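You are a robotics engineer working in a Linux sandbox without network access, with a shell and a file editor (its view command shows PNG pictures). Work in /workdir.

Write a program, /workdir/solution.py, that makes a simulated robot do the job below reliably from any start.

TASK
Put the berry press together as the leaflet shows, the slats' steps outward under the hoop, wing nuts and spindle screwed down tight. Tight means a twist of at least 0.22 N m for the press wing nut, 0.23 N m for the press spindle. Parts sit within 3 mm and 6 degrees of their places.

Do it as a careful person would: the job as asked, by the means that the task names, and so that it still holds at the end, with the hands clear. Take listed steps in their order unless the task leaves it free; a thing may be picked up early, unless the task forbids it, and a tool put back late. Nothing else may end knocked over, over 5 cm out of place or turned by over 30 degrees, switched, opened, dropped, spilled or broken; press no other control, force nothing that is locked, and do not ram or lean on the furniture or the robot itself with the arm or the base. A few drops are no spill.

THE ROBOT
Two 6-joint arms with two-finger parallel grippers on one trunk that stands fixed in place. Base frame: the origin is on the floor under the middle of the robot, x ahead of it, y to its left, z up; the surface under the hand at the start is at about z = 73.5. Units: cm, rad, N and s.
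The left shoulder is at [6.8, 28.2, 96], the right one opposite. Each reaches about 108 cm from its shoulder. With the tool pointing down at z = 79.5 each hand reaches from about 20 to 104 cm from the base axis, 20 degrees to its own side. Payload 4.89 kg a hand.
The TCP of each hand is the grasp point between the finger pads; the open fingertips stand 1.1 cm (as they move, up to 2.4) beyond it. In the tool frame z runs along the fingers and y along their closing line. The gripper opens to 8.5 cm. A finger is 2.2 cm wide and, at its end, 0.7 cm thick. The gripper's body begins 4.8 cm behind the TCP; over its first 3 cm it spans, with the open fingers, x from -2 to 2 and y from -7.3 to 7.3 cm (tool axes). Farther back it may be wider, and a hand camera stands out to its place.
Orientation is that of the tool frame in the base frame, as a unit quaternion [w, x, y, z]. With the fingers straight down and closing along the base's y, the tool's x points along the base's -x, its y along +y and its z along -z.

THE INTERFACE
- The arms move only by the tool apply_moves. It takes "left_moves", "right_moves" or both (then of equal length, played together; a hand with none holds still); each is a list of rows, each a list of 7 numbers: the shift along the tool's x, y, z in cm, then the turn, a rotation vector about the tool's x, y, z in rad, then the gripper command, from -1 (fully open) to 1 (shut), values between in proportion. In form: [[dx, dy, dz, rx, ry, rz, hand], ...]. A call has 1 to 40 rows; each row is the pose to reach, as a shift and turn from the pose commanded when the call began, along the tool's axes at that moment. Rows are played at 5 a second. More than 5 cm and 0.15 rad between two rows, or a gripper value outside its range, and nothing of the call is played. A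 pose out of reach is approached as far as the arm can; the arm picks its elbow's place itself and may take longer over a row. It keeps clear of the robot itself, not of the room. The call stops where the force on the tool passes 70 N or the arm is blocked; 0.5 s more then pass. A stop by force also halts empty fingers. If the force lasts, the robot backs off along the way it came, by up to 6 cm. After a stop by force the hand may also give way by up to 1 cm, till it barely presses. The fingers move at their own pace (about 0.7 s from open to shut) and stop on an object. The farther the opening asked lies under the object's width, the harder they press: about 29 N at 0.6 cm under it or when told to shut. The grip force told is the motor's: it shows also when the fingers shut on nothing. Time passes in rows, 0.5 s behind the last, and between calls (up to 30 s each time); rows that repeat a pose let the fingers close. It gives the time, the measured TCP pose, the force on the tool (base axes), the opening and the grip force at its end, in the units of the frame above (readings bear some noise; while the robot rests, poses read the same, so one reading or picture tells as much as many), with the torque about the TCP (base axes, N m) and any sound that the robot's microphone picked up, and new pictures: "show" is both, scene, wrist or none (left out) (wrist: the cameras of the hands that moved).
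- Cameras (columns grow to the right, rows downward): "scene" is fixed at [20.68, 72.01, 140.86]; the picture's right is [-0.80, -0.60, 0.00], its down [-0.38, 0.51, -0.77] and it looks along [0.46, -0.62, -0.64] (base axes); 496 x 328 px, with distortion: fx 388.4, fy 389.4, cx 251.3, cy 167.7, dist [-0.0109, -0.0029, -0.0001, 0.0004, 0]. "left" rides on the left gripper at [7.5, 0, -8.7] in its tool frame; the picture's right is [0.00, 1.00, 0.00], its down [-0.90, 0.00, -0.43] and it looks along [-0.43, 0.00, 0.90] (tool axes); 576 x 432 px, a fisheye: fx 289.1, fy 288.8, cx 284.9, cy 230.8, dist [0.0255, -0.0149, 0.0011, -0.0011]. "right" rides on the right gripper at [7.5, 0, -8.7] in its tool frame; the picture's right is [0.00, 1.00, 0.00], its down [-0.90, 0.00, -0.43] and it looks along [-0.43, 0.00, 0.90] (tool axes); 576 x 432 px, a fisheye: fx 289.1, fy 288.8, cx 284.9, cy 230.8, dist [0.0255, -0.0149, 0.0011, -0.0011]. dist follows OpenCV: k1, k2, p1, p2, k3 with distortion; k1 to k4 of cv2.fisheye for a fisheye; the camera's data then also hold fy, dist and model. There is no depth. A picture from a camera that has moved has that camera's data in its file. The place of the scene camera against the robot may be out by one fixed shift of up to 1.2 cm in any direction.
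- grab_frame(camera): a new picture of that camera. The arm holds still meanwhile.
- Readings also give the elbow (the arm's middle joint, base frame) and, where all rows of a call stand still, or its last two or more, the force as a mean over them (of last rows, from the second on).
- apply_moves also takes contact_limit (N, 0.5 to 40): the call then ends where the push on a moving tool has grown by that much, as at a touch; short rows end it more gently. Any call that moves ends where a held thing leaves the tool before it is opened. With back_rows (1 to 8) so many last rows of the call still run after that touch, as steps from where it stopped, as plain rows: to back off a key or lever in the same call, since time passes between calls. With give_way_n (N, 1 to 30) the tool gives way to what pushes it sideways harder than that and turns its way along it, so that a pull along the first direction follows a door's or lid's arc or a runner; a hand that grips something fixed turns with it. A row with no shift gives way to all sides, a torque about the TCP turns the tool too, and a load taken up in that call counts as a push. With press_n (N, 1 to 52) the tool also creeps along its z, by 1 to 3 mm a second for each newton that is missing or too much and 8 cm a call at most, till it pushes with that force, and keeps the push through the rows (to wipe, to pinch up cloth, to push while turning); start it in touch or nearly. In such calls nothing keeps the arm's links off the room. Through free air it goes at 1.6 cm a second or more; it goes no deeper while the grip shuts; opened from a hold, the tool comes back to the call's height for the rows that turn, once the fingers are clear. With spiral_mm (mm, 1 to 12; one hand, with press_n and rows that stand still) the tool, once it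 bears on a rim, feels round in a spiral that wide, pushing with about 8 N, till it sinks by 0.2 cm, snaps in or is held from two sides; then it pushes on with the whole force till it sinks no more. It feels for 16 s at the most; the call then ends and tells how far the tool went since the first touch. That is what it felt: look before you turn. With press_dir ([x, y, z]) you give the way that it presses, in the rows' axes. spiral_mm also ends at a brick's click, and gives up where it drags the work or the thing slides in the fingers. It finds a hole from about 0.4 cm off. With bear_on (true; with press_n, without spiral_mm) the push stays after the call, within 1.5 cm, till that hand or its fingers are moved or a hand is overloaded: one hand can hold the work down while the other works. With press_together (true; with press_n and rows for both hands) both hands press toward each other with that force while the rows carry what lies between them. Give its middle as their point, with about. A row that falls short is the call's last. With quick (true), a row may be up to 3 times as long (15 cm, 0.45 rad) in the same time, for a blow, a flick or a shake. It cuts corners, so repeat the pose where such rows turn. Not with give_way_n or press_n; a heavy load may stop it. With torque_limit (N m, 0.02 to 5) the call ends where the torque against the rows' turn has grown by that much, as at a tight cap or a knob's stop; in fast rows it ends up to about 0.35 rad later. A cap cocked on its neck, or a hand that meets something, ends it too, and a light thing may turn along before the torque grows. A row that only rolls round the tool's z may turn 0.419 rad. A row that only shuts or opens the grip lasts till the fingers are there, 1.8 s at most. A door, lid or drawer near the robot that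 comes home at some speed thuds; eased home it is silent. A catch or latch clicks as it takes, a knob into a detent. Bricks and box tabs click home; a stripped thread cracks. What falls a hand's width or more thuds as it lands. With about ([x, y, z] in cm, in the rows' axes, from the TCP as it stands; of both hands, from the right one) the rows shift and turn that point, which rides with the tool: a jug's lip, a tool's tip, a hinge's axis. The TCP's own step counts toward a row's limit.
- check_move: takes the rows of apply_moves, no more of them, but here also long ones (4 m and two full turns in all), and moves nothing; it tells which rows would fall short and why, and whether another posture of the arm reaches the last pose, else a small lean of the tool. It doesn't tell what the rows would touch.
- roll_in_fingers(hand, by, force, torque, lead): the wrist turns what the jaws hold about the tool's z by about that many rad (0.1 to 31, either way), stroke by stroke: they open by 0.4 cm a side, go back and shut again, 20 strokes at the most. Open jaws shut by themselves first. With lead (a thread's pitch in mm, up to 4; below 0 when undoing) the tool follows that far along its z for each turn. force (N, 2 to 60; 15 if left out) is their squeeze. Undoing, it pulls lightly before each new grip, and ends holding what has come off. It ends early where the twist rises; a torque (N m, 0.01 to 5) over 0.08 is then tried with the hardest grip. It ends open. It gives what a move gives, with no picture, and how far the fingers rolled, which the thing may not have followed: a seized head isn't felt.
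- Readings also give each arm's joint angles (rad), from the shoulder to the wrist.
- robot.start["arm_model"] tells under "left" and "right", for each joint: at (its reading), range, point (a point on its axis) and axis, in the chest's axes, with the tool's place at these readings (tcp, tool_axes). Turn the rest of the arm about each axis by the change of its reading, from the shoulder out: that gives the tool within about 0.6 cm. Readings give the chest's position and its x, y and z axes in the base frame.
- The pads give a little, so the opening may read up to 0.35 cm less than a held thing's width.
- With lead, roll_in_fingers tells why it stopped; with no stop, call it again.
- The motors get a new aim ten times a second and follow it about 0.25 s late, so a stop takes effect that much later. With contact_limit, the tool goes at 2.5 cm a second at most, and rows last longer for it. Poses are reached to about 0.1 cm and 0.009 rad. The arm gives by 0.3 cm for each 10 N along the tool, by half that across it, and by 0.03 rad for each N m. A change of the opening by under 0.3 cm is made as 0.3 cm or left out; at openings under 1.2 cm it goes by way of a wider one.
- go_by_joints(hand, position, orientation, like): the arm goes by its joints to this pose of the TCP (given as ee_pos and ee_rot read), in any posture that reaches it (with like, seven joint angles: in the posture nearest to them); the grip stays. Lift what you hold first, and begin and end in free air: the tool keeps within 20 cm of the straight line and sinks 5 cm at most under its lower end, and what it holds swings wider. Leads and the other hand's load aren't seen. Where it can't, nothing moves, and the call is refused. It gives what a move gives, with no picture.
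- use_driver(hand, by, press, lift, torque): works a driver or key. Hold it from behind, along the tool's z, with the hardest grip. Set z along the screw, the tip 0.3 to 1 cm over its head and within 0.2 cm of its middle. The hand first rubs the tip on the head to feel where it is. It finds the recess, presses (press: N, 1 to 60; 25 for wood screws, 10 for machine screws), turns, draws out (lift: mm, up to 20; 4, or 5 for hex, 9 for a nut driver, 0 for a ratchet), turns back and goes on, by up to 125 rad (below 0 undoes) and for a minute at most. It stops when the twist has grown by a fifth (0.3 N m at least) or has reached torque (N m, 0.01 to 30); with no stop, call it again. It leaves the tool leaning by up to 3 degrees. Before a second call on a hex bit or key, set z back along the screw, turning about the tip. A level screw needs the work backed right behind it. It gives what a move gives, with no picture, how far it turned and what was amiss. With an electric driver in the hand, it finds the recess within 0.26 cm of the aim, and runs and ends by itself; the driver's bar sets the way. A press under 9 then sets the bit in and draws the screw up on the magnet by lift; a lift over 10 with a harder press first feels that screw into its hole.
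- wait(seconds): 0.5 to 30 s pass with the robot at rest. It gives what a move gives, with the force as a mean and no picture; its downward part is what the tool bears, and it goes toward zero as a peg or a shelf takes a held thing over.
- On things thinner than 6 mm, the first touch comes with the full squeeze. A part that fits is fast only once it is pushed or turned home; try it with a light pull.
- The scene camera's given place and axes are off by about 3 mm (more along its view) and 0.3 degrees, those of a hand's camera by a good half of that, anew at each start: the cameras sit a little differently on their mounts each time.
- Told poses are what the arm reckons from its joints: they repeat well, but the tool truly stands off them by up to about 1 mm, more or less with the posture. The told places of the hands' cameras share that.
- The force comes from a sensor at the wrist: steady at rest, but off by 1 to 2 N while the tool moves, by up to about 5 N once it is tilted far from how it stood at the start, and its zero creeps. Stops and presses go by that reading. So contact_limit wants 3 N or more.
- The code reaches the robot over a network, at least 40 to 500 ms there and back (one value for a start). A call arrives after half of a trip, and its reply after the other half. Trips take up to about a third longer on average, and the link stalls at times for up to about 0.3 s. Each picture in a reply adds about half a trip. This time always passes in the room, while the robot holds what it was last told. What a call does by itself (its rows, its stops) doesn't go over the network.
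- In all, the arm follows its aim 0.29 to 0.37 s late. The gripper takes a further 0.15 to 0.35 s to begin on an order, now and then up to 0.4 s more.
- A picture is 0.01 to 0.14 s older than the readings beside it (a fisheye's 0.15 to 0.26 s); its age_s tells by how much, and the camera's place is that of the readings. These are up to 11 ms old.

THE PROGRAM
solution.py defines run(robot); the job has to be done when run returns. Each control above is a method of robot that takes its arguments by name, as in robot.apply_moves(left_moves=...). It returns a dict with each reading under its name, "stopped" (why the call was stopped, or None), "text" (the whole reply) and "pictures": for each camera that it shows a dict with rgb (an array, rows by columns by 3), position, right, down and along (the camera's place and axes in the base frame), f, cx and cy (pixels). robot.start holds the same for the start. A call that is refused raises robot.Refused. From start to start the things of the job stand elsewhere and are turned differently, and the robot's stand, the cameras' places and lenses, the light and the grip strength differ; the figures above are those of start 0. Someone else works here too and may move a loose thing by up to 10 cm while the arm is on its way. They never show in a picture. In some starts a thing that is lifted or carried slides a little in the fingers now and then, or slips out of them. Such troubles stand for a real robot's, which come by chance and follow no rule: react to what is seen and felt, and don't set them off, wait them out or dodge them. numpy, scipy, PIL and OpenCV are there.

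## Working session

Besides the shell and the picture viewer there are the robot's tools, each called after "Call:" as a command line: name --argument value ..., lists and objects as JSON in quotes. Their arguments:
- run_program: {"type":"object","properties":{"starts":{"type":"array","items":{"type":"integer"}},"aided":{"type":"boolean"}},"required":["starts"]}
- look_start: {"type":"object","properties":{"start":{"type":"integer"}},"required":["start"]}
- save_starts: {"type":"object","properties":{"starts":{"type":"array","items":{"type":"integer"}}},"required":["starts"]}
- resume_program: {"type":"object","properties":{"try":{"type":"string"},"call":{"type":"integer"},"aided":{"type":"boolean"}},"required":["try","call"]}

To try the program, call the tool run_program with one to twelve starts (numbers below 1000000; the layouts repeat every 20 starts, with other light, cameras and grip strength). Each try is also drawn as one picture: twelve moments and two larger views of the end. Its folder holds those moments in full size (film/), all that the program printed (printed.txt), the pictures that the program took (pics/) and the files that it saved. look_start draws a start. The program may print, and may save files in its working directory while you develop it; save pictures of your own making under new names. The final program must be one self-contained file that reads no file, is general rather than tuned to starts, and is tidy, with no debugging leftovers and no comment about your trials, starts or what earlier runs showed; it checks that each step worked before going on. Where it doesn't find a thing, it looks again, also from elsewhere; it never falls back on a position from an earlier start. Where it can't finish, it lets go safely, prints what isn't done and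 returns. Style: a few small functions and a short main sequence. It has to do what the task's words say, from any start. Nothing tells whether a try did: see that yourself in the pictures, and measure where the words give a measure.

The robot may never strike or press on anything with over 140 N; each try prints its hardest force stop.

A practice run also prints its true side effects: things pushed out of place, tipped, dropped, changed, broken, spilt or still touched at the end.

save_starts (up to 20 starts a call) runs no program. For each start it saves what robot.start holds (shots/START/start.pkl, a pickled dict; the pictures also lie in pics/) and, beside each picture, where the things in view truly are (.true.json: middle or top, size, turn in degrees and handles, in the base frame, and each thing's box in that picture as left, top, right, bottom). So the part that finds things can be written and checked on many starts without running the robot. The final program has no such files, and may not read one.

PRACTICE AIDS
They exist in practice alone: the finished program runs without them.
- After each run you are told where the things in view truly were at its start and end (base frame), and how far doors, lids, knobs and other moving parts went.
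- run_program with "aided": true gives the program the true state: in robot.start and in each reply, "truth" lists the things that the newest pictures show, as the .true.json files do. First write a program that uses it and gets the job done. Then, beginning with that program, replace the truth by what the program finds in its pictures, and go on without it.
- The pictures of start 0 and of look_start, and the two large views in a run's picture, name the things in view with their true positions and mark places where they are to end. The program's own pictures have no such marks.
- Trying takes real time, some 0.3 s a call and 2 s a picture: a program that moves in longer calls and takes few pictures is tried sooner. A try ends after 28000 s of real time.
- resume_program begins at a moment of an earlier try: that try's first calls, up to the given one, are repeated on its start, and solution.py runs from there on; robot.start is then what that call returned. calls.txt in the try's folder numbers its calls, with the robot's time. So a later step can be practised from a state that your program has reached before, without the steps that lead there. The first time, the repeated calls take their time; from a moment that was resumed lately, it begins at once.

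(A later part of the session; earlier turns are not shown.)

```bash
cd /workdir && cat src/a_geom.py src/b_parts.py
```

```text
"""Puts the berry press together in the leaflet's order.

Every part has a small solid model. Its edges are fitted to the hand cameras' pictures to find
the part, to measure how it sits in the fingers, and to check it in its place.
Units are cm, rad and N; a pose is a 4 x 4 matrix in the robot's base frame.
"""
import copy

import cv2
import numpy as np
from scipy.spatial.transform import Rotation

PI = np.pi
X, Y, Z = np.eye(3)


class Trouble(Exception):
    """A step did not work."""


# ---------------------------------------------------------------- poses

def pose(shift=(0, 0, 0), turn=(0, 0, 0)):
    matrix = np.eye(4)
    matrix[:3, :3] = Rotation.from_rotvec(np.array(turn, float)).as_matrix()
    matrix[:3, 3] = shift
    return matrix


def inv(frame):
    return np.linalg.inv(frame)


def put(frame, points):
    return np.asarray(points, float) @ frame[:3, :3].T + frame[:3, 3]


def moved(frame, shift=(0, 0, 0), turn=(0, 0, 0)):
    """The frame shifted, and turned about its own origin, along the base's axes."""
    matrix = pose(turn=turn) @ frame
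    matrix[:3, 3] = frame[:3, 3] + shift
    return matrix


def at_height(frame, z):
    return moved(frame, Z * (z - frame[2, 3]))


def offset(start, end):
    """The shift and the turn, along the base's axes, that lead from one pose to another."""
    turn = Rotation.from_matrix(end[:3, :3] @ start[:3, :3].T).as_rotvec()
    return np.r_[end[:3, 3] - start[:3, 3], turn]


def norm(vectors):
    return np.linalg.norm(vectors, axis=-1)


def unit(vectors):
    return vectors / (norm(vectors)[..., None] + 1e-12)


def wrap(angle, period=2 * PI):
    return (angle + period / 2) % period - period / 2


def yaw_of(frame):
    return np.arctan2(frame[1, 0], frame[0, 0])


def lean_of(frame):
    return np.arccos(np.clip(frame[2, 2], -1, 1))


# ---------------------------------------------------------------- solid models

def ring(radius, corners=24):
    """A regular polygon whose sides lie at this distance from its middle."""
    angles = (np.arange(corners) + 0.5) * 2 * PI / corners
    return np.c_[np.cos(angles), np.sin(angles)] * radius / np.cos(PI / corners)


def rect(x0, x1, y0, y1):
    return np.array([[x0, y0], [x1, y0], [x1, y1], [x0, y1]], float)


class Prism:
    """A convex outline (anticlockwise) drawn out from z0 to z1; without z1, the mouth of a hole.

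    Each edge sample holds its place, its direction (as long as its weight) and the normals of the
    two faces beside it.
    """

    def __init__(self, outline, z0, z1=None, frame=np.eye(4), gap=0.3):
        outline = np.asarray(outline, float)
        low = np.c_[outline, np.full(len(outline), z0)]
        high = low if z1 is None else low + Z * (z1 - z0)
        sides = unit(np.cross(np.roll(low, -1, 0) - low, Z))
        edges = []
        for i, side in enumerate(sides):
            j = (i + 1) % len(sides)
            edges.append((high[i], high[j], Z, Z if z1 is None else side, True))
            if z1 is not None:
                edges.append((low[i], low[j], -Z, side, True))
                edges.append((low[i], high[i], sides[i - 1], side, len(sides) <= 12))
        samples, sharp = [], []
        for a, b, first, second, is_sharp in edges:
            count = max(1, int(round(norm(b - a) / gap)))
            piece = (b - a) / count
            samples += [[a + piece * (k + 0.5), piece / gap, first, second] for k in range(count)]
            sharp += [is_sharp] * count
        self.samples = np.array(samples) @ frame[:3, :3].T
        self.samples[:, 0] += frame[:3, 3]
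        self.sharp = np.array(sharp)
        normals = np.vstack([sides, -Z, Z]) @ frame[:3, :3].T
        anchors = put(frame, np.vstack([low, low[0], high[0]]))
        self.planes = None if z1 is None else (normals, np.sum(normals * anchors, 1))


class Shape:
    """A body made of prisms."""

    def __init__(self, *prisms):
        self.samples = np.vstack([p.samples for p in prisms])
        self.sharp = np.concatenate([p.sharp for p in prisms])
        self.solids = [p.planes for p in prisms if p.planes]
        self.points = self.samples[:, 0]
        self.heart = (self.points.min(0) + self.points.max(0)) / 2

    def hides(self, frame, eye, points):
        """Which points the body covers, seen from the eye."""
        eye, points = put(inv(frame), eye), put(inv(frame), points)
        hidden = np.zeros(len(points), bool)
        for normals, levels in self.solids:
            rate = (eye - points) @ normals.T + 1e-9
            reach = (levels - 0.02 - points @ normals.T) / rate
            hidden |= np.where(rate < 0, reach, 0).max(1, initial=0) < np.where(rate > 0, reach, 1).min(1, initial=1)
        return hidden

    def distance(self, frame, points):
        """About how far each point lies outside the body."""
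        points = put(inv(frame), points)
        return np.min([(points @ normals.T - levels).max(1) for normals, levels in self.solids], 0)

    def edges(self, frame, eye):
        """Places and directions of the edge samples that face the eye."""
        sight = put(inv(frame), eye) - self.samples[:, 0]
        first, second = (np.sum(sight * self.samples[:, k], 1) > 0 for k in (2, 3))
        chosen = self.samples[(first ^ second) | (first & self.sharp)]
        points = put(frame, chosen[:, 0])
        free = ~self.hides(frame, eye, points)
        return points[free], chosen[free, 1] @ frame[:3, :3].T


def gap_to(bodies, points):
    """The least distance from the points to any of the bodies, which are (shape, pose) pairs."""
    return min((shape.distance(frame, points).min() for shape, frame in bodies), default=99.0)


def tip_reach(opening):
    """How far the fingertips stand beyond the TCP."""
    return np.interp(opening, [0, 1.2, 2.8, 4, 5, 6, 7, 8.5], [2.42, 2.45, 2.4, 2.3, 2.15, 1.95, 1.68, 1.13])


def hand_shape(opening):
    """The gripper with its camera, in the tool frame."""
    w, tip = opening / 2, tip_reach(opening)
    sideways = pose(turn=unit(np.ones(3)) * 2 * PI / 3)
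    link = [[0.4, -9], [7.3, -9], [w + 3.4, tip - 4.6], [w + 1.4, tip - 3.8], [w - 0.1, tip - 3.8]]
    prisms = [Prism(rect(-2.1, 2.1, -3, 3), -9, -4.5, gap=1), Prism(rect(-6, 9.5, -3, 3), -16, -9.4, gap=1)]
    for side in (sideways, pose(turn=Z * PI) @ sideways):
        prisms += [Prism(rect(w, w + 0.7, tip - 3.9, tip), -1.1, 1.1, side),
                   Prism(rect(w, w + 1.35, tip - 3.9, tip - 0.6), -0.8, 0.8, side),
                   Prism(link, -1.9, 1.9, side, gap=0.5)]
    return Shape(*prisms)


# ---------------------------------------------------------------- the kit

RED, YELLOW, BLACK = range(3)


def grips(point, width, headings, pitches=(0,), cost=0.0):
    """Ways to hold a part: the tool's pose in the part's frame, the part's width there, a cost.
    The point lies 0.9 cm behind the fingertips; the tool's x and the camera lie toward the heading."""
    return [(pose(point, Z * heading) @ pose(turn=Y * pitch) @ pose(turn=X * PI) @ pose(Z * (0.9 - tip_reach(width))),
             width, cost + 4 * abs(pitch)) for heading in headings for pitch in pitches]


def collar_grips(heading, pitch):
    """Grips on the spindle's collar, slanting over its handle, with the camera on either side."""
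    [(tool, width, cost)] = grips([0, 0, 5.03], 2.5, [heading], [pitch])
    return [(tool @ pose([0.35, 0, -0.2]) @ turn, width, cost) for turn in around(2)]


def both_ways(*angles):
    return [sign * angle for angle in angles for sign in (1, -1)]


def around(count):
    return [pose(turn=Z * k * 2 * PI / count) for k in range(count)]


def lying(turn, middle, height):
    """A part's pose when it is turned over, with this point of its axis at this height over the mat."""
    return pose(Z * height, turn) @ pose(-Z * middle)


class Part:
    """A kind of part. Its frame has its origin at its foot, with z up when it is in its place.

    spots are points on it with their colours; turns tells in how many turns about z it looks alike;
    holds are the grips for fitting it, spare_holds those that only serve to stand it up or shift it;
    rests are its poses as it is laid out, falls its other ones on a level top; lead is its thread's pitch.
    """

    def __init__(self, name, prisms, spots, turns, holds=(), spare_holds=(), rests=(np.eye(4),), falls=(), lead=0):
        self.name, self.shape, self.spots, self.turns = name, Shape(*prisms), spots, turns
        self.holds, self.spare_holds, self.rests, self.falls, self.lead = holds, spare_holds, rests, falls, lead

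    def alike(self, frame):
        return [frame @ turn for turn in around(self.turns)]

    def either_end(self, frame):
        """The pose and, for a lying slat or pillar, that with its ends swapped."""
        swaps = self in (SLAT, PILLAR) and lean_of(frame) > 1
        return [frame, frame @ pose(2 * self.shape.heart, X * PI)] if swaps else [frame]


def base_prisms():
    floor = Prism(ring(5.78, 8), 2.7, 4.05)
    floor.planes = Prism(ring(5.78, 8), 2.5, 3.88).planes
    slots = [Prism(rect(4.05, 5.23, -1.455, 1.455), 3.9, frame=turn) for turn in around(8)]
    rods = [Prism(ring(0.37, 16), 2.5, 16.15, turn @ pose(Y * 8.8)) for turn in around(2)]
    return [Prism(rect(-7.76, 7.76, -11.42, 11.42), 0, 2.5, gap=0.6), floor, *slots, *rods,
            Prism(rect(-10, -6.8, -1.1, 1.1), 2.5, 3.2, gap=0.6)]


UPRIGHT = pose(turn=X * PI / 2)
SIDE = np.tan(PI / 8)
ALONG, ACROSS = (0, PI), (PI / 2, -PI / 2)

BASE = Part("base", base_prisms(), [([x, y, 4], RED) for x in (-2.5, 0, 2.5) for y in (-2.5, 0, 2.5)], 2)
SLAT = Part(
    "slat",
    [Prism(rect(-0.55, 0.55, 0, 6.97), -1.4, 1.4, UPRIGHT, 0.15),
     Prism([[-0.55, 6.9], [0.25, 6.9], [0.25, 7.9], [-0.07, 8.5], [-0.55, 8.5]], -1.4, 1.4, UPRIGHT, 0.15)],
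    [([-0.3, y, z], YELLOW) for y in (-1, 0, 1) for z in (8.3, 4)], 1,
    holds=grips([0, 0, 6.6], 1.1, ACROSS, (0, 0.3)) + grips([-0.1, 0, 6.9], 2.8, ALONG, (0, 0.3), 0.7),
    spare_holds=[hold for width, headings in ((2.8, ALONG), (1.1, ACROSS))
                 for heights, pitches, cost in (((6.3,), (0.7, 0.95), 0), ((7.6, 4.6), (0.7, 0.95), 1),
                                                ((4.25,), (PI / 2,), 0), ((1.5, 6.5), (PI / 2,), 1))
                 for z in heights for hold in grips([0, 0, z], width, headings, both_ways(*pitches), cost)],
    falls=[lying(-Y * PI / 2, 4.25, 0.55), lying(X * PI / 2, 4.25, 1.4)])
HOOP = Part(
    "hoop",
    [Prism([[4.97, -4.97 * SIDE], [5.4, -5.4 * SIDE], [5.4, 5.4 * SIDE], [4.97, 4.97 * SIDE]], 0, 1.35, turn)
     for turn in around(8)] + [Prism(rect(5.2, 7.98, -0.6, 0.6), 0.08, 1.3, turn) for turn in around(2)],
    [(put(turn, [5.18, 0, 1.2]), BLACK) for turn in around(8)] + [([x, 0, 1.2], BLACK) for x in (-7, 7)], 2,
    holds=grips([6.9, 0, 1.05], 1.2, (PI,)) + grips([6.9, 0, 1.05], 1.2, (0,), cost=3),
    rests=[pose(Z * 0.55)], falls=[np.eye(4)])
PLUNGER = Part(
    "plunger", [Prism(ring(3.8, 48), 0, 1.05), Prism(ring(1.05), 1, 6.15)], [([0, 0, 6], RED), ([0, 0, 3], RED)], 12,
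    holds=grips([0, 0, 5.0], 2.1, (0,), (0, 0.3)), spare_holds=grips([0, 0, 5.0], 2.1, (0,), both_ways(1.05, 1.3)),
    falls=[lying(Y * 2.065, 3, 2.42)])
PILLAR = Part(
    "pillar", [Prism(ring(1.07), 0, 10), Prism(ring(0.42, 16), 10)],
    [(put(turn, [0.6, 0, z]), RED) for turn, z in zip(around(8), (1, 4, 7, 2, 5, 8, 3, 6))], 12,
    holds=grips([0, 0, 8.2], 2.15, (0,), (0, 0.3, *both_ways(0.8))),
    spare_holds=grips([0, 0, 7], 2.15, (0,), both_ways(1.0)) + grips([0, 0, 5], 2.15, (0,), (PI / 2,)),
    falls=[lying(Y * PI / 2, 5, 1.07)])
BEAM = Part(
    "beam",
    [Prism(rect(-11, 11, -1.7, 1.7), 0, 1.97, gap=0.5), Prism(ring(1.47), 1.9, 2.8), Prism(ring(0.745), 2.8),
     *[Prism(ring(0.465, 16), 1.97, frame=turn @ pose(X * 8.8)) for turn in around(2)]],
    [([x, 0, 2], YELLOW) for x in (-6, -3, 3, 6)] + [([x, 0, 2], BLACK) for x in (-8.8, 0, 8.8)], 2,
    holds=grips([0, 0, 1.1], 3.4, (0,)) + grips([0, 0, 1.4], 3.4, (0,), (0.35,)),
    rests=[pose(Z * 0.7)], falls=[np.eye(4)])
NUT = Part(
    "wing nut",
    [Prism(ring(0.88), 0, 1.08), Prism(ring(0.39, 16), 1.08),
     *[Prism([[0.8, 0.35], [1.85, 0.8], [2.08, 1.4], [1.88, 2.1], [1.3, 2.1], [0.75, 1.05]], -0.23, 0.23,
             turn @ UPRIGHT, 0.15) for turn in around(2)]],
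    [([0, 0, 1], BLACK)] + [([x, y, 1], YELLOW) for x, y in ((0, 0.65), (0, -0.65), (1.4, 0), (-1.4, 0))], 2,
    holds=grips([0, 0, 1.25], 1.8, (0,)),
    spare_holds=grips([0, 0, 1.4], 4.15, (PI / 2,)) + grips([0, 0, 1.07], 4.15, (PI / 2,), (-1.62,), cost=-5),
    falls=[lying(X * 2.14, 1, 0.78)] + [lying(X * PI / 2, 1, 0.86) @ pose(turn=roll) for roll in both_ways(Z * 0.3)],
    lead=0.125)
NUT.spare_holds += [(inv(fall) @ tool, width, cost) for fall, y in zip(NUT.falls, (0.27, 0.12, 0.12))
                    for tool, width, cost in grips([0, y, 1.05], 1.8, ALONG, cost=2)]
SPINDLE = Part(
    "spindle",
    [Prism(ring(0.5), 0.03, 2.82), Prism(ring(0.67), 2.8, 4.85), Prism(ring(1.25), 4.76, 5.23),
     Prism(ring(0.78), 5.15, 8.23), Prism(ring(0.63), -3.42, 3.42, pose(Z * 7.49, Y * PI / 2))],
    [([x, 0, 7.4], RED) for x in (-2.8, -1.5, 0, 1.5, 2.8)] + [([0, 0, z], RED) for z in (5, 6)], 2,
    holds=grips([0, 0, 7.3], 1.6, (0,)),
    spare_holds=[hold for heading in ACROSS for roll in (0, 0.25, -0.25) for pitch in (0.9, 1.15, 1.4)
                 for hold in collar_grips(heading + roll, pitch)]
    + [hold for z, width, cost in ((3.2, 1.34, 0), (1.5, 1, 2))
       for hold in grips([0, 0, z], width, np.add(PI / 2, (0, 0.25, -0.25)), both_ways(PI / 2), cost)],
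    rests=[lying(X * (PI / 2 + rise), 7.4, z) for rise, z in ((-0.05, 0.7), (0.17, 0.6), (0.45, 0.1))],
    falls=[lying(X * (PI / 2 + 0.145), 7.4, 0.92), lying(X * (PI / 2 - 0.16), 7.4, 1.6), np.eye(4)], lead=0.6)
CUP = Part("spindle's cup", [Prism(ring(1.02, 4), 0, 2.5), Prism(ring(0.61, 4), 2.5, gap=0.15)],
           [([0, 0, 2.5], BLACK)], 4)

# What the slats and the pillars stand in at first, and the leaflet on its stand.
STANDS = {SLAT: Shape(Prism(rect(-1, 1, -1.85, 1.85), 0, 1.2)), PILLAR: Shape(Prism(ring(0.35, 8), 0, 2.5))}
LEAFLET = Shape(Prism([[0, 0], [20, 0], [20, 37]], -21.1, 21.1, UPRIGHT, 1.5))

# The leaflet's steps: the part, its place on the base, and how far it is let down into that.
STEPS = [*[(SLAT, around(8)[k] @ pose([4.64, 0, 2.7]), 1.4) for k in (6, 2, 7, 0, 1, 5, 3, 4)],
         (HOOP, pose(Z * 9.67), 1.55),
         (PLUNGER, pose(Z * 4.05), 7.2),
         *[(PILLAR, pose([0, y, 2.5]), 13.7) for y in (8.8, -8.8)],
         (BEAM, pose(Z * 12.5, Z * PI / 2), 3.7),
         *[(NUT, pose([0, y, 14.5]), 1.7) for y in (8.8, -8.8)],
         (SPINDLE, pose(Z * 10.54), 4.76)]
HOOP_STEP = 8
```

```bash
cd /workdir && cat src/c_vision.py src/d_find.py src/e_arm.py
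```

```text
# ---------------------------------------------------------------- seeing

GRAIN = 7.0


class View:
    """A picture of a hand camera, with the camera's pose and the hand that blocks part of it."""

    def __init__(self, picture, tool, opening, mount):
        self.rgb = cv2.GaussianBlur(picture["rgb"].astype(np.float32), (0, 0), 0.6)
        self.focal = np.array([picture["f"], picture["fy"]])
        self.centre = np.array([picture["cx"], picture["cy"]])
        self.dist = np.r_[1, picture["dist"]][::-1]
        self.told = pose(picture["position"])
        axes = np.array([picture["right"], picture["down"], picture["along"]]).T
        self.told[:3, :3] = Rotation.from_matrix(axes).as_matrix()
        self.tool, self.hand, self.mount = tool, hand_shape(opening), mount
        self.earlier, self.gain, self.glare = None, 1.0, max(1, np.median(self.rgb.max(-1)) / 135)

    def since(self, earlier):
        """This view, set against an earlier one from the same place."""
        view = copy.copy(self)
        view.earlier, view.gain = earlier, np.median((self.rgb + 1) / (earlier.rgb + 1), (0, 1))
        return view

    @property
    def camera(self):
        return self.told @ pose(self.mount[:3], self.mount[3:])

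    def pixels(self, points):
        local = put(inv(self.camera), points)
        angle = np.arctan2(norm(local[..., :2]), local[..., 2])
        radius = angle * np.polyval(self.dist, np.minimum(angle, 1.4) ** 2)
        return unit(local[..., :2]) * radius[..., None] * self.focal + self.centre

    def colours(self, pixels):
        pixels = np.ascontiguousarray(pixels, np.float32)
        flat = cv2.remap(self.rgb, pixels.reshape(len(pixels), -1, 2), None, cv2.INTER_LINEAR)
        return flat.reshape(*pixels.shape[:-1], 3)

    def novelty(self, points):
        """From 0 to 1, how surely each point looks different than in the earlier view; without one, 1."""
        if self.earlier is None:
            return np.ones(points.shape[:-1], np.float32)
        now, then = (view.colours(view.pixels(points)) for view in (self, self.earlier))
        return np.clip(norm(now - self.gain * then) / (1.5 * GRAIN) - 1, 0, 1)

    def paints(self, points):
        """From 0 to 1, how surely each point is new and red, new and yellow, and new and black."""
        red, green, blue = rgb = np.moveaxis(self.colours(self.pixels(points)), -1, 0)
        return self.novelty(points) * np.clip([6 * (red - green - 1.6 * (green - blue)) / (red + 15),
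                                               6 * (green - blue) / (green + 15) + np.maximum(red - 200, 0) / 40,
                                               (95 - rgb.max(0) / self.glare) / 45], 0, 1)

    def shows(self, points, blockers=()):
        pixels = self.pixels(points)
        seen = np.all((pixels > 4) & (pixels < np.array(self.rgb.shape[1::-1]) - 5), 1)
        seen &= norm((pixels - self.centre) / self.focal) < 1.04
        for shape, frame in [(self.hand, self.tool), *blockers]:
            seen[seen] = ~shape.hides(frame, self.camera[:3, 3], points[seen])
        return seen

    def match(self, shape, frame, reach, blockers=()):
        """For each visible edge sample: its place, its normal in the picture, and the distance
        (pixels) and the weight of the likeliest edge along that normal."""
        points, directions = shape.edges(frame, self.camera[:3, 3])
        seen = self.shows(points, blockers)
        points, directions = points[seen], directions[seen]
        if not len(points):
            return points, np.zeros((0, 2)), np.zeros(0), np.zeros(0)
        pixels = self.pixels(points)
        along = unit(self.pixels(points + 0.01 * directions) - pixels)
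        normals = along[:, ::-1] * [1, -1]
        steps = np.arange(-reach - 1.5, reach + 1.6, 0.5)
        line = pixels[:, None] + steps[:, None] * normals[:, None]
        profile = sum(self.colours(line + k * along[:, None]) for k in (-1.2, 0, 1.2)) / 3
        slope = norm(profile[:, 3:] - profile[:, :-3]) / 1.5
        steps = (steps[3:] + steps[:-3])[1:-1] / 2
        before, here, after = slope[:, :-2], slope[:, 1:-1], slope[:, 2:]
        peaks = np.where((here >= before) & (here > after), here, 0)
        best = np.arange(len(points)), np.argmax(peaks * np.exp(-(steps / reach) ** 2), 1)
        bend = np.minimum(before[best] - 2 * here[best] + after[best], -1e-6)
        shift = np.clip(0.25 * (before[best] - after[best]) / bend, -0.25, 0.25)
        trust = peaks[best] ** 2 / (peaks[best] ** 2 + GRAIN ** 2)
        return points, normals, steps[best[1]] + shift, trust * norm(directions) / norm(directions).mean()


def edge_equations(view, shape, frame, pivot, reach, blockers=()):
    """How the edges' misses change as the body moves about the pivot, and as the camera moves."""
    points, normals, misses, weights = view.match(shape, frame, reach, blockers)
    pixels, columns = view.pixels(points), []
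    rates = np.stack([np.sum((view.pixels(points + 0.01 * axis) - pixels) * normals, 1) / 0.01
                      for axis in (X, Y, Z)], 1)
    for axes, sign in ((pivot, 1), (view.camera, -1)):
        columns += [sign * rates @ axes[:3, :3], sign * np.cross(points - axes[:3, 3], rates) @ axes[:3, :3]]
    return np.hstack(columns), misses, weights


def robust_step(equations, state, slack, reach):
    """A least-squares step that ignores stray edges; also gives the share of edges that agree."""
    rows, misses, weights = (np.concatenate(column) for column in zip(*equations))
    rows, step, stiffness = rows[:, :len(state)], np.zeros(len(state)), np.diag(4 / np.square(slack))
    for scale in (reach, reach / 2, reach / 3, reach / 4):
        weighted = rows.T * weights / (1 + ((misses - rows @ step) / scale) ** 2) ** 2
        step = np.linalg.solve(weighted @ rows + stiffness, weighted @ misses - stiffness @ state)
    agreeing = weights * np.exp(-((misses - rows @ step) / 1.2) ** 2)
    return state + step, agreeing.sum() / (len(agreeing) + 5)


def fit(shape, guess, views, slack, blockers=(), pivot=None, retries=0):
    """Moves a model from the guess onto its edges in the views; gives the pose and a score.
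    slack tells how far it may be shifted along, and turned about, each axis of the pivot.
    Retries start anew from poses round the best one so far."""
    if pivot is None:
        pivot = pose(put(guess, shape.heart))

    def placed(state):
        return pivot @ pose(state[:3], state[3:]) @ inv(pivot) @ guess

    def settle(state):
        for reach in (6, 4, 3, 2, 2):
            equations = [edge_equations(view, shape, placed(state), pivot @ pose(state[:3]), reach, blockers)
                         for view in views]
            state, score = robust_step(equations, state, slack, reach)
        return state, score

    state, score = settle(np.zeros(6))
    hops = [hop for hop, room in zip(np.diag([0.45] * 3 + [0.14] * 3), slack) if room > hop.sum() / 2]
    for _ in range(retries if hops else 0):
        other, better = max((settle(state + sign * hop) for hop in hops for sign in (1, -1)), key=lambda s: s[1])
        if better < score + 0.02:
            break
        state, score = other, better
    return placed(state), score


def fit_mount(views, guess):
    """Finds how the camera sits on the hand, from views of the base and of the open finger pads."""
    pads = Shape(*[Prism(rect(-1.12, 1.12, 4.25, 4.915), tip_reach(8.5) - 3.75, tip_reach(8.5), turn, 0.1)
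                   for turn in around(2)])
    frame, state = guess, np.r_[np.zeros(6), views[0].mount]
    for reach in (10, 8, 6, 4, 3, 2, 2):
        equations = [edge_equations(view, BASE.shape, frame, frame, reach) for view in views]
        for view in views if reach < 6 else ():
            rows, misses, weights = edge_equations(view, pads, view.tool, view.tool, 2 * reach)
            equations.append((rows * np.repeat([0, 1], 6), misses, weights / 4))
        state, score = robust_step(equations, state, [2, 2, 2, 1e-4, 1e-4, 0.3] + [0.3] * 3 + [0.005] * 3, reach)
        frame, views[0].mount[:] = guess @ pose(state[:3], state[3:6]), state[6:]
    return frame, score


CELL = 0.2
LEVEL, ASLANT = [1, 1, 0.03, 0.005, 0.005, 0.3], [1, 1, 0.6, 0.15, 0.15, 0.3]


def top_map(view, corner, size, z):
    """The view laid out on a level plane: paints, edge directions (as doubled angles), visibility."""
    x, y = np.mgrid[:size[0], :size[1]] * CELL
    points = np.stack([x + corner[0], y + corner[1], np.full(size, z)], -1)
    rgb = view.colours(view.pixels(points))
    coarse = points[::4, ::4]
    seen = view.shows(coarse.reshape(-1, 3)).reshape(coarse.shape[:2]).astype(np.float32)
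    dx, dy = np.gradient(rgb, axis=(0, 1))
    lines = np.stack([(dy * dy - dx * dx).sum(-1), -2 * (dx * dy).sum(-1)], -1)
    lines = cv2.GaussianBlur(lines / (norm(lines)[..., None] + 14 ** 2), (0, 0), 0.7)
    return view.paints(points), lines.astype(np.float32), cv2.resize(seen, size[::-1])


def gathered(image, points, weights):
    """At each cell, the weighted mean of the image over a pattern of points round that cell."""
    cells = np.round(points[:, :2] / CELL).astype(int)
    half = np.abs(cells).max(0)
    kernel = np.zeros(2 * half + 1, np.float32)
    np.add.at(kernel, tuple((cells + half).T), weights)
    return cv2.filter2D(image, -1, kernel, borderType=cv2.BORDER_CONSTANT)


def is_apart(part, frame, others):
    """Whether the part could lie there without being inside one of the other bodies."""
    return (gap_to(others, put(frame, [part.shape.heart])) > 0.3
            and gap_to(others, put(frame, part.shape.points[::9])) > -0.6)


def likeness(part, rest, views, corner, size):
    """At each cell, how well the resting part's outline from above and its colours show, and at what turn."""
    points, directions = part.shape.edges(rest, np.array([0.01, 0.02, 500]))
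    spots = put(rest, [spot for spot, _ in part.spots])
    heights = np.r_[points[:, 2], spots[:, 2]]
    layers = np.round((heights - heights.max()) / 0.9)
    lines, paints = {}, {}
    for layer in set(layers):
        maps = [top_map(view, corner, size, corner[2] + heights[layers == layer].mean()) for view in views]
        cover = np.maximum(sum(seen for *_, seen in maps), 1)
        lines[layer] = sum(found * (seen / cover)[..., None] for _, found, seen in maps)
        paints[layer] = sum(found * seen / cover for found, _, seen in maps)
    best, best_yaw = np.zeros(size, np.float32), np.zeros(size)
    turns = part.turns if lean_of(rest) < 0.1 else 1
    for yaw in np.arange(0, 2 * PI / turns, min(0.26, 1.0 / norm(points[:, :2]).max())):
        turn, outline, paint = pose(turn=Z * yaw), 0, 0
        doubled = (put(turn, directions) @ [1, 1j, 0]) ** 2 / norm(directions) / norm(directions).sum()
        for layer in set(layers[:len(points)]):
            chosen = layers[:len(points)] == layer
            for k, weights in enumerate((doubled.real, doubled.imag)):
                outline += gathered(lines[layer][..., k], put(turn, points[chosen]), weights[chosen])
        for spot, layer, (_, colour) in zip(put(turn, spots), layers[len(points):], part.spots):
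            paint += np.roll(paints[layer][colour], -np.round(spot[:2] / CELL).astype(int), (0, 1))
        score = outline * (paint / len(spots)) ** 2
        best_yaw[score > best] = yaw
        best = np.maximum(best, score)
    return best, best_yaw


def likely_poses(part, rest, area, others):
    """Where in the area the resting part shows best."""
    views, middle, extent = area
    corner, size = middle - [*extent, 0], tuple(int(2 * e / CELL) for e in extent)
    best, best_yaw = likeness(part, rest, views, corner, size)
    peaks = np.argwhere((best == cv2.dilate(best, np.ones((5, 5)))) & (best > 0.03))
    frames = [pose(corner + [*(peak * CELL), 0], Z * best_yaw[tuple(peak)]) @ rest
              for peak in peaks[np.argsort(-best[tuple(peaks.T)])[:150]]]
    return [frame for frame in frames if is_apart(part, frame, others)]


def colour_share(part, frame, views, blockers=()):
    """The share of the part's visible spots that have their colour, and are new."""
    spots, shares = put(frame, [spot for spot, _ in part.spots]), []
    for view in views:
        found = zip(part.spots, view.paints(spots).T, view.shows(spots, blockers))
        shares += [paint[colour] for (_, colour), paint, seen in found if seen]
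    return np.mean(shares) if shares else 0.0


def weakest_share(part, frame, views, blockers):
    """The share of the part's edges that show, in the direction where that is least."""
    shown, whole = np.zeros((2, 2)), 2 * np.eye(2)
    for view in views:
        rows, misses, weights = edge_equations(view, part.shape, frame, np.eye(4), 2, blockers)
        normals = unit(rows[:, :2])
        shown += normals.T * weights * np.exp(-(misses / 1.2) ** 2) @ normals
        whole += normals.T @ normals
    return np.linalg.eigvals(np.linalg.solve(whole, shown)).real.min()


def ranked(fits):
    return sorted(fits, key=lambda entry: -entry[1])


def likeliest(fits):
    return ranked(fits)[0]


def locate(part, guess, views, blockers=(), retries=0):
    """The part's pose near a guess, and a score from its edges and colours. What stands on its foot is
    taken to stand level unless it clearly leans. A slat is tried each way round."""
    stands = lean_of(guess) < 0.03 and part not in (HOOP, BEAM, SPINDLE)
    slack = LEVEL if stands else ASLANT
    frame, score = fit(part.shape, guess, views, slack, blockers, retries=retries)
    if stands and retries:
        leaning, better = fit(part.shape, frame, views, ASLANT, blockers, retries=retries)
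        if better > score + 0.12 and lean_of(leaning) > 0.08:
            frame, score, slack = leaning, better, ASLANT
    if part is SLAT:
        turns = around(8 if retries and lean_of(frame) > 1 else 2)
        fits = ranked(fit(part.shape, end @ turn, views, slack, blockers)
                      for end in part.either_end(frame) for turn in turns)
        frame, score = likeliest(fits + [fit(part.shape, first, views, slack, blockers, retries=1)
                                         for first, _ in fits[:4] if retries])
    score = min(score, weakest_share(part, frame, views, blockers) + 0.15)
    return frame, score * colour_share(part, frame, views, blockers)


def detect(part, rests, area, count=1, others=()):
    """Places clear of the other bodies where the part shows in one of these resting poses, as (pose, score),
    the best first. The area is given by its views, its middle and its half sides."""
    views, kept, heart = area[0], [], part.shape.heart
    guesses = [guess for rest in rests for guess in likely_poses(part, rest, area, others)[:1 + 4 * count]]
    for frame, score in ranked(locate(part, guess, views, others) for guess in guesses):
        if score > 0.2 and len(kept) <= count and all(norm(put(frame, heart) - put(k, heart)) > 2.2 for k, _ in kept):
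            frame, score = locate(part, frame, views, others, retries=3)
            kept.append((frame, score * is_apart(part, frame, others)))
    return ranked(kept)


# ---------------------------------------------------------------- the arms

OPEN = 8.5
DOWN = pose(turn=Y * PI)
FULL_STRETCH, FULL_ROLL = 80.8, 2.95


class Arm:
    """One arm with its gripper and camera. aim is the pose last commanded, tool the one measured."""

    def __init__(self, robot, side):
        self.robot, self.side = robot, side
        model = robot.start["arm_model"][side]
        points = np.array(model["point"])
        self.shoulder = points[0] + robot.start["chest position"]
        self.sidestep = (model["tcp"] - points[0]) @ model["axis"][1]
        self.mount, self.width, self.load = np.zeros(6), OPEN, None
        self.read(robot.start)
        self.aim = self.tool

    def read(self, reply):
        w, *xyz = reply[f"{self.side}_ee_rot"]
        self.tool = pose(reply[f"{self.side}_ee_pos"], Rotation.from_quat([*xyz, w]).as_rotvec())
        self.opening = reply[f"{self.side}_opening"]
        self.force = np.array(reply[f"{self.side}_contact_force"])
        self.moment = np.array(reply[f"{self.side}_moment"])

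    def posture(self, position, axis):
        """The axis of the wrist's middle joint, and how far the arm is stretched."""
        wrist = position - 24.2 * axis - self.shoulder
        heading = np.arctan2(wrist[1], wrist[0]) - np.arcsin(np.clip(self.sidestep / norm(wrist[:2]), -1, 1))
        across = np.array([-np.sin(heading), np.cos(heading), 0])
        ahead = unit(np.cross(axis, across))
        return ahead, norm(wrist - 10 * ahead - self.sidestep * across)

    def strain(self, tool):
        """0 for an easy pose, rising toward the arm's limits, infinite beyond them."""
        stretch = self.posture(tool[:3, 3], tool[:3, 2])[1]
        sideways = abs(np.cross(Z, unit((tool[:3, 3] - self.shoulder) * [1, 1, 0])) @ tool[:3, 2])
        across = abs(put(tool, -Z * 24.2)[1] - self.shoulder[1])
        roll = abs(self.roll(tool))
        if not 22 < stretch < FULL_STRETCH or roll > FULL_ROLL or sideways > 0.8 or across > 76:
            return np.inf
        return max(0, stretch - 78.5) * 0.5 + max(0, roll - 2.4) * 2 + 0.05 * roll

    def roll(self, tool):
        """The last joint's angle at this pose."""
        ahead = self.posture(tool[:3, 3], tool[:3, 2])[0]
        return np.arctan2(-tool[:3, 1] @ ahead, -tool[:3, 0] @ ahead)

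    def rolled(self, position, axis, roll):
        """The tool's pose with this place and direction, and the last joint at this angle."""
        ahead, tool = self.posture(position, axis)[0], pose(position)
        tool[:3, :3] = np.array([-ahead, np.cross(ahead, axis), axis]).T
        return tool @ pose(turn=-Z * roll)

    def line(self, start, end, pace=4.5):
        """Poses along a straight line, near enough for rows; the last joint stays within its range."""
        a, b = (np.r_[tool[:3, 3], tool[:3, 2], self.roll(tool)] for tool in (start, end))
        count = 1
        while True:
            path = [self.rolled(v[:3], unit(v[3:6]), v[6]) for v in np.linspace(a, b, count + 1)]
            steps = np.array([offset(*pair) for pair in zip(path, path[1:])])
            excess = max(norm(steps[:, :3]).max() / pace, norm(steps[:, 3:]).max() / 0.145)
            if excess <= 1:
                return path[1:]
            count = int(count * excess) + 1

    def play(self, path, **limits):
        """Moves along the poses; gives why the move was stopped, or None."""
        for first in range(0, len(path), 40):
            piece, hand = path[first:first + 40], 1 - 2 * self.width / OPEN
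            rows = [[*map(float, offset(np.eye(4), inv(self.aim) @ tool)), float(hand)] for tool in piece]
            reply = self.robot.apply_moves(**{f"{self.side}_moves": rows}, **limits)
            self.read(reply)
            stop, creeps = reply["stopped"], "press_n" in limits
            if not stop and "out of reach" in reply["text"] and norm(offset(self.tool, piece[-1])) > 0.5:
                stop = "fell short of its goal"
            self.aim = self.tool if stop or creeps else piece[-1]
            if self.load and self.opening < 0.3:
                name, self.load = self.load.part.name, None
                raise Trouble(f"the {name} slipped out of the fingers")
            if stop:
                return stop
        return None

    def move(self, *goals, pace=4.5, settle=0, **limits):
        """Goes to each goal in turn, in straight lines."""
        path = [self.aim]
        for goal in goals:
            path += self.line(path[-1], goal, pace) + [goal]
        return self.play(path[1:-1] + path[-1:] * settle, **limits)

    def trim(self):
        """Takes over the measured place where the hand, at rest in free air, stands off its aim."""
        if norm(offset(self.aim, self.tool)[:3]) > 0.15:
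            self.play([self.aim] * 3)
        lag = offset(self.aim, self.tool)[:3]
        if norm(lag) > 0.15:
            self.aim = moved(self.aim, lag)

    def twist(self, angle, sink=0.0, pace=0.4, axis=None, **limits):
        """Turns the hand clockwise about an upright axis, which is its own if none is given."""
        pivot = pose(self.aim[:3, 3] if axis is None else axis)
        return self.play([pivot @ pose(-Z * sink * share, -Z * angle * share) @ inv(pivot) @ self.aim
                          for share in np.linspace(0, 1, int(abs(angle) / pace) + 2)[1:]], **limits)

    def grip(self, width):
        if abs(width - self.width) > 0.05:
            self.width = float(np.clip(width, 0, OPEN))
            self.play([self.aim] * 3)

    def look(self):
        picture = self.robot.grab_frame(camera=self.side)["pictures"][self.side]
        return View(picture, self.tool, self.opening, self.mount)
```

```bash
cd /workdir && cat src/f_bench.py src/g_pick.py
```

```text
# ---------------------------------------------------------------- the bench

SURE = 0.4
WRIST = Shape(Prism(ring(4, 12), -26, -8, gap=1), Prism(rect(5.5, 11, -2.5, 2.5), -12.5, -7.8, gap=0.7),
              Prism(rect(-6, -3, -2.5, 2.5), -12.7, -7.6, gap=0.7))
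FINGERTIPS = np.c_[rect(-1.1, 1.1, -5, 5), np.full(4, 2.45)]
MAT_MIDDLE, MAT_HALF = np.array([[-4.5, 0], [16.5, 44]])


class Thing:
    """A part with its pose (on the bench, or in the tool frame while it is held) and its close views."""

    def __init__(self, part, frame):
        self.part, self.frame, self.views = part, frame, []


class Bench:
    """Both arms and all that is known: the base's pose (mat is its first one), the pose on the base of
    each step's part once it is fitted, the loose things, their stands, and where a pick has failed."""

    def __init__(self, robot):
        self.arms = [Arm(robot, "left"), Arm(robot, "right")]
        self.base, self.mat, self.fitted, self.vain_searches = None, None, {}, 0
        self.loose, self.stands, self.first_areas, self.begun = [], [], [], set()
        self.false_finds, self.failed_grips = [], []

    def open_steps(self):
        return [step for step in range(len(STEPS)) if step not in self.fitted]

    def press(self):
        return [(BASE.shape, self.base)] + [(STEPS[step][0].shape, self.base @ place)
                                            for step, place in self.fitted.items()]

    def bodies(self, but=None):
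        return self.press() + [(thing.part.shape, thing.frame) for thing in self.loose if thing is not but]

    def floor_under(self, points):
        """The height of the mat, or of the table beside it, under each point."""
        return self.mat[2, 3] - 0.9 * np.any(abs(put(inv(self.mat), points)[:, :2] - MAT_MIDDLE) > MAT_HALF + 0.3, 1)

    def raised(self, tool, load=None):
        """The pose, lifted if need be till the hand and its load pass over everything."""
        ceiling = max(put(frame, shape.points)[:, 2].max() for shape, frame in self.press()) + 1.2
        points = [FINGERTIPS, WRIST.points] + ([put(load.frame, load.part.shape.points)] if load else [])
        return moved(tool, Z * max(0, ceiling - put(tool, np.vstack(points))[:, 2].min()))

    def clearance(self, tool, opening, bodies):
        """The least gap between the hand and the bodies, here and on the way down to here."""
        gaps = [9.0]
        near = [body for body in bodies + self.stands if body[0].distance(body[1], put(tool, [[0, 0, -6]]))[0] < 16]
        for shape in (hand_shape(opening), WRIST) if near else ():
            others = np.vstack([put(frame, other.points[::2]) for other, frame in near])
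            gaps.append(gap_to(near, put(tool, shape.points[::3])))
            gaps += [shape.distance(moved(tool, Z * rise), others).min() for rise in (0, 3, 6)]
        return min(gaps)

    def pose_cost(self, arm, tool, opening, load, bodies):
        """How awkward it is to bring the hand down to this pose; infinite where it can't be done."""
        cost = max(arm.strain(tool), arm.strain(self.raised(tool, load)))
        wrist = put(tool, -Z * 24.2) - 10 * arm.posture(tool[:3, 3], tool[:3, 2])[0]
        if cost == np.inf or min(wrist[2] - 8, put(tool, WRIST.points)[:, 2].min()) < self.base[2, 3] + 1:
            return np.inf
        gap = self.clearance(tool, opening, bodies)
        return cost + 3 * lean_of(tool @ DOWN) ** 2 + 4 * max(0, 0.8 - gap) + 100 * max(0, 0.1 - gap)

    def travel(self, arm, goal):
        """Takes the hand up, across and down to the goal, with the other arm out of the way."""
        for other in self.arms:
            if other is not arm:
                self.park(other)
        self.cross(arm, goal)

    def park(self, arm):
        rest = pose(arm.shoulder * [1, 1.4, 1] + [35, 0, 10]) @ DOWN
        if norm(offset(arm.aim, rest)) > 1:
            self.cross(arm, rest)

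    def cross(self, arm, goal):
        up, over = self.raised(arm.aim, arm.load), self.raised(goal, arm.load)
        level = [self.raised(tool, arm.load) for tool in arm.line(up, over, 4)]
        stop = arm.play(arm.line(arm.aim, up) + [up] + level + [over] + arm.line(over, goal, 3) + [goal])
        if stop:
            raise Trouble(f"the {arm.side} arm {stop}")
        arm.trim()

    def look_from(self, arm, point, roll=0.0):
        """A view with the open hand over the point, or as near to it as the arm reaches."""
        while arm.posture(point, -Z)[1] > 78:
            point = point + unit((arm.shoulder - point) * [1, 1, 0])
        arm.width = OPEN
        self.travel(arm, arm.rolled(point, -Z, roll))
        return arm.look()

    def nearer_arm(self, point):
        return min(self.arms, key=lambda arm: norm(point - arm.shoulder))

    def find_base(self):
        """Finds the base from where the hands are, else from other places high over the table."""
        middle = np.array([66, 0, 74.4])
        for shift in (None, 0, -12, 12):
            for arm in self.arms if shift is not None else ():
                arm.move(at_height(arm.aim, 110), pose([58 + shift, 0.45 * arm.shoulder[1], 110]) @ DOWN, settle=1)
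            found = detect(BASE, BASE.rests, ([arm.look() for arm in self.arms], middle, (28, 32)))
            DBG('find base', [round(float(s), 2) for _, s in found])
            if found and found[0][1] > 0.42:
                self.base = pose(found[0][0][:3, 3], Z * wrap(yaw_of(found[0][0]), PI))
                return
        raise Trouble("the base was not found")

    def calibrate(self, arm):
        """Measures the camera's mount, and the base with it, from views at four turns of the wrist."""
        for height in (22, 25, 28):
            views = [self.look_from(arm, put(self.base, Z * height), roll) for roll in (-2.3, -0.75, 0.75, 2.3)]
            arm.mount[:] = 0
            frame, score = fit_mount(views, locate(BASE, self.base, views, retries=2)[0])
            DBG('calibrated', arm.side, arm.mount, frame, score)
            if score > 0.5:
                self.base = pose(frame[:3, 3], Z * yaw_of(frame))
                return
        raise Trouble(f"the {arm.side} camera could not be calibrated")

    def find_leaflet(self, views):
        """The pose of the leaflet, which stands behind the mat."""
        guesses = [self.mat @ pose([x, y, -0.9], Z * yaw)
                   for x in np.arange(14.5, 19) for y in range(-6, 8, 2) for yaw in np.linspace(-0.1, 0.1, 5)]
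        return likeliest(fit(LEAFLET, guess, views, LEVEL, self.press(), guess) for guess in guesses)[0]

    def view_press(self):
        """Looks down on the press from three sides, and measures the base there; gives that area."""
        arm = self.nearer_arm(self.mat[:3, 3])
        views = [self.look_from(arm, put(self.mat, Z * 25), roll) for roll in (-2.1, 0, 2.1)]
        if not self.refresh_base(views, arm):
            self.find_base()
            self.refresh_base(views, arm)
        return views, self.mat[:3, 3], (20, 20)

    def view_mat(self):
        """Looks over both halves of the mat, after each vain search from other places; gives the two areas."""
        shift = put(pose(turn=Z * 2.4 * self.vain_searches), X * 3 * self.vain_searches)
        return [([self.look_from(arm, put(self.mat, shift + [x, side * y, 25]), side * roll)
                  for x, y, roll in ((-9, 20, 0), (-2, 28, 2.6), (6, 37, 0))],
                 put(self.mat, [-4.5, side * 28, 0]), (30, 38)) for arm, side in zip(self.arms, (1, -1))]

    def changes(self, area, index=0):
        """The views of the press's area (or of a half of the mat), set against those from the start."""
        return [view.since(first) for view, first in zip(area[0], self.first_areas[index][0])]

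    def perched(self, part, views):
        """Fits of the part as it would stand on the way down into an open place."""
        slips = [pose(turn=Z * yaw) for yaw in np.arange(0, PI, 0.3 if part.lead else PI)]
        slips += [pose(put(turn, X * 0.7), put(turn, Y * 0.1)) for turn in around(8) if part is HOOP]
        guesses = [[self.base @ moved(place, Z * height) @ slip for slip in slips for height in np.arange(0, depth, 0.7)]
                   for other, place, depth in (STEPS[step] for step in self.open_steps()) if other is part]
        firsts = [likeliest(fit(part.shape, guess, views, ASLANT, self.press()) for guess in group) for group in guesses]
        return [locate(part, frame, views, self.press(), retries=3) for frame, _ in firsts]

    def strays(self, part, areas):
        """Fits of the part where it has come to lie since the start: on the press, the mat or the table."""
        found = self.perched(part, self.changes(areas[0]))
        for index, levels in enumerate(((0, 2.6, 4) + (14.5,) * (part is NUT), (0, -0.9), (0, -0.9))):
            views, (_, middle, extent) = self.changes(areas[index], index), areas[index]
            for level in levels:
                found += detect(part, [*part.rests, *part.falls], (views, middle + Z * level, extent), 1, self.bodies())
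        return found

    def adopt(self, part, found, count, least):
        """Notes the best fits as loose things, minding where picks have failed; gives how many are still missing."""
        for frame, score in ranked((frame, score - 0.07 * sum(norm(put(frame, part.shape.heart) - miss) < 2
                                                              for miss in self.false_finds)) for frame, score in found):
            if count and score > least and is_apart(part, frame, self.bodies()[len(self.press()):]):
                DBG('   at', part.name, inv(self.base) @ frame, score) if least == SURE else None
                self.loose.append(Thing(part, frame))
                count -= 1
        return count

    def survey(self, areas):
        """Finds the parts that are still to be fitted, the large ones first."""
        wanted = [STEPS[step][0] for step in self.open_steps()] + [CUP]
        self.loose = []
        for part in filter(wanted.count, (BEAM, HOOP, PLUNGER, PILLAR, SPINDLE, NUT, SLAT, CUP)):
            count, extent = wanted.count(part), np.add((16, 28), 3 * self.vain_searches)
            found = [entry for views, middle, _ in areas[1:]
                     for entry in detect(part, part.rests, (views, middle, extent), count, self.bodies())]
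            DBG('survey', part.name, sorted([round(float(s), 2) for _, s in found])[::-1][:count + 2])
            count = self.adopt(part, found, count, 0.55)
            if count and part is not CUP and areas is not self.first_areas:
                found += self.strays(part, areas)
                DBG('strays', part.name, sorted([round(float(s), 2) for _, s in found])[::-1][:wanted.count(part) + 5])
            self.adopt(part, found, count, SURE)
        for thing in self.loose:
            if lean_of(thing.frame) > 0.08 and areas is not self.first_areas:
                thing.views += min(areas, key=lambda area: norm(area[1] - thing.frame[:3, 3]))[0]
        self.vain_searches = 0 if any(thing.part is wanted[0] for thing in self.loose) else self.vain_searches + 1

    def refresh_base(self, views, arm):
        """Measures the base anew in views from close by; tells whether it shows there."""
        held = [(arm.load.part.shape, arm.tool @ arm.load.frame)] if arm.load else []
        for retries in (0, 6):
            frame, score = fit(BASE.shape, self.base, views, [0.5, 0.5, 0.001, 1e-4, 1e-4, 0.05],
                               self.bodies()[1:] + held, retries=retries)
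            DBG('  base', offset(self.base, frame), score)
            if score > 0.4:
                self.base = frame
                return True
        return False


# ---------------------------------------------------------------- picking

PICK_ROOM, LEAST_ROOM = 1.8, 0.7
STILL, SLEWED = [0.03, 0.03, 0.03, 0.003, 0.002, 0.003], [0.5, 0.05, 0.25, 0.1, 0.15, 0.1]


def cheapest(options):
    return min(options, key=lambda option: option[0], default=(np.inf, None))


def hand_on(bench, part, frame, hold, width):
    """The tool's pose for a hold, lifted if need be to keep the fingertips, open and shut, off the mat."""
    tips = put(frame @ hold, [[x, side * (opening / 2 + thickness), tip_reach(opening)] for x in both_ways(1.1)
                              for side in (1, -1) for thickness in (0, 0.7) for opening in (width, width + PICK_ROOM)])
    floor = np.maximum(bench.floor_under(tips), put(frame, part.shape.points)[:, 2].min())
    closing = (frame @ hold)[:3, 1]
    up = Z - closing[2] * closing
    return moved(frame @ hold, up / max(up[2], 0.1) * (floor + 0.15 - tips[:, 2]).max(initial=0))


def pick_cost(bench, arm, thing, frame, hold, width):
    """How awkward a hold is on the thing where it lies. One that leaves little of it between the pads is dear,
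    and so is one that has failed."""
    tool = hand_on(bench, thing.part, frame, hold, width)
    x, y, z = put(inv(tool) @ frame, thing.part.shape.points).T
    bite = np.minimum(1.1 - abs(x), tip_reach(width) - z)[abs(y) > width / 2 - 0.05].max(initial=0)
    failures = sum(norm(offset(tool, failed) * np.repeat([1, 5], 3)) < 1 for failed in bench.failed_grips)
    load, bodies = Thing(thing.part, inv(hold)), bench.bodies(thing)
    cost = bench.pose_cost(arm, tool, width + PICK_ROOM, load, bodies)
    if 8 < cost < np.inf:
        cost = min(cost, 4 + bench.pose_cost(arm, tool, width + LEAST_ROOM, load, bodies))
    return (cost + 100 * max(0, 0.4 - bite) + 3 * max(0, 0.8 - bite) + 12 * failures
            - 0.01 * norm(frame[:3, 3] - bench.base[:3, 3]))


def best_target(bench, arm, load, width, targets, bodies):
    """The cost of the easiest of these poses for the load, and that pose."""
    return cheapest((bench.pose_cost(arm, target @ inv(load.frame), width + LEAST_ROOM, load, bodies)
                     + 5 * (lean_of(target) > 0.1) - 0.1 * norm(offset(bench.base, target)[:2]), target)
                    for target in targets)


def plan_carry(bench, things, holds, targets, surcharge=0):
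    """The easiest way to bring one of the things to one of the target poses:
    (cost, arm, thing, the thing's pose, the hold on it, its width there)."""
    options, part = [], things[0].part
    choices = [(thing, frame) for thing in things
               for end in (part.either_end(thing.frame) if part is PILLAR else [thing.frame]) for frame in part.alike(end)]
    for hold, width, cost in sorted(holds, key=lambda entry: entry[2]):
        load, cost = Thing(part, inv(hold)), cost + surcharge
        for arm in bench.arms if cost < cheapest(options)[0] + 0.5 else ():
            at_pick, *choice = cheapest((pick_cost(bench, arm, thing, frame, hold, width), thing, frame)
                                        for thing, frame in choices)
            if cost + at_pick < cheapest(options)[0]:
                at_place = best_target(bench, arm, load, width, targets, bench.bodies(choice[0]))[0]
                options.append((cost + at_pick + at_place, arm, *choice, hold, width))
    return cheapest(options)


def sight(bench, arm, thing, frame, hold, width):
    """Brings the hand over the thing, looking at it on the way; tells whether the hold still suits it."""
    part, views = thing.part, thing.views
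    tool, heart = hand_on(bench, part, frame, hold, width), put(frame, part.shape.heart)
    is_perched, roll = heart[2] > bench.base[2, 3] + 8, arm.roll(tool)
    if is_perched or lean_of(frame) > 0.5:
        views.append(bench.look_from(arm, heart + Z * (11 if is_perched else 17), roll - np.copysign(1.5, roll)))
    hover = moved(tool, Z * (put(frame, part.shape.points)[:, 2].max() + 1.5 - put(tool, FINGERTIPS)[:, 2].min()))
    arm.width = width + PICK_ROOM
    bench.travel(arm, bench.raised(moved(hover, Z * 5)))
    views.append(arm.look())
    arm.move(hover, pace=3, settle=1)
    views.append(arm.look())
    if is_perched:
        bench.refresh_base(views[-3:], arm)
    thing.frame, score = locate(part, frame, views, bench.bodies(thing), retries=3)
    DBG('sight', part.name, arm.side, thing.frame, offset(frame, thing.frame), score)
    if score < SURE:
        bench.false_finds.append(heart)
        raise Trouble(f"the {part.name} is not where it was")
    planned, actual = (pick_cost(bench, arm, thing, lie, hold, width) for lie in (frame, thing.frame))
    return norm(offset(frame, thing.frame)[3:]) < 0.3 and actual < planned + 15


def grasp(bench, arm, thing, hold, width):
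    """Grips the thing under the hand."""
    part, tool = thing.part, hand_on(bench, thing.part, thing.frame, hold, width)
    gap = bench.clearance(tool, width + PICK_ROOM, bench.bodies(thing))
    arm.grip(width + np.clip(PICK_ROOM + 2 * (gap - 0.15), LEAST_ROOM, PICK_ROOM))
    arm.move(at_height(tool, arm.aim[2, 3] - 1))
    for force in (6, 8):
        if not arm.move(tool, pace=0.4, contact_limit=force) or offset(tool, arm.tool)[2] < 0.3:
            break
    short = offset(tool, arm.tool)[2]
    if short < 0.5:
        arm.grip(0)
    DBG('  gripped', offset(tool, arm.tool), arm.opening, arm.force)
    if short >= 0.5 or abs(arm.opening + 0.1 - width) > 0.4:
        bench.failed_grips.append(tool)
        raise Trouble(f"the fingers missed the {part.name}")
    bench.loose.remove(thing)
    arm.load = Thing(part, inv(moved(tool, Z * short)) @ thing.frame)


def lift(bench, arm):
    """Lifts the gripped part; if it is stuck, or is about to slip out, it is left where it was."""
    part, start, opening = arm.load.part, arm.aim, arm.opening
    is_stuck = arm.move(moved(start, Z * 3.5), pace=0.5, settle=1, contact_limit=7) and part.lead
    if is_stuck or abs(arm.opening - opening) > 0.25:
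        arm.move(start, pace=0.3, contact_limit=3)
        arm.load = None
        raise Trouble(f"the {part.name} does not come up well")
    measure_load(bench, arm, arm.look())


def measure_load(bench, arm, view, least=0.2):
    """Measures how the held part sits between the pads. The larger a change is, and the less it is
    a slide downward, the more clearly it has to show."""
    part, down = arm.load.part, unit(view.tool[2, :3] * [-1, 0, -1])

    def merit(entry):
        change = offset(pose(Z * 1.5), inv(view.tool) @ entry[0] @ inv(arm.load.frame) @ pose(Z * 1.5))
        drop = change[:3] @ down
        return entry[1] - 0.2 * norm(change[:3] - drop * down) - max(0.07 * drop, -0.3 * drop) - 0.8 * norm(change[3:])

    shifts = [0 * X, *both_ways(0.8 * X), 0.9 * down] + [1.8 * down] * (part in (SLAT, PILLAR))
    frame, score = max((fit(part.shape, view.tool @ pose(shift) @ arm.load.frame, [view], slack, bench.bodies(),
                            view.tool @ pose(Z * 1.5), retries=3)
                        for slack, shift in [(STILL, 0 * X)] + [(SLEWED, shift) for shift in shifts]), key=merit)
    DBG('  held', part.name, offset(arm.load.frame, inv(view.tool) @ frame), score, arm.opening)
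    if score < least:
        raise Trouble(f"the {part.name} does not sit in the fingers as it should")
    arm.load.frame = inv(view.tool) @ frame
```

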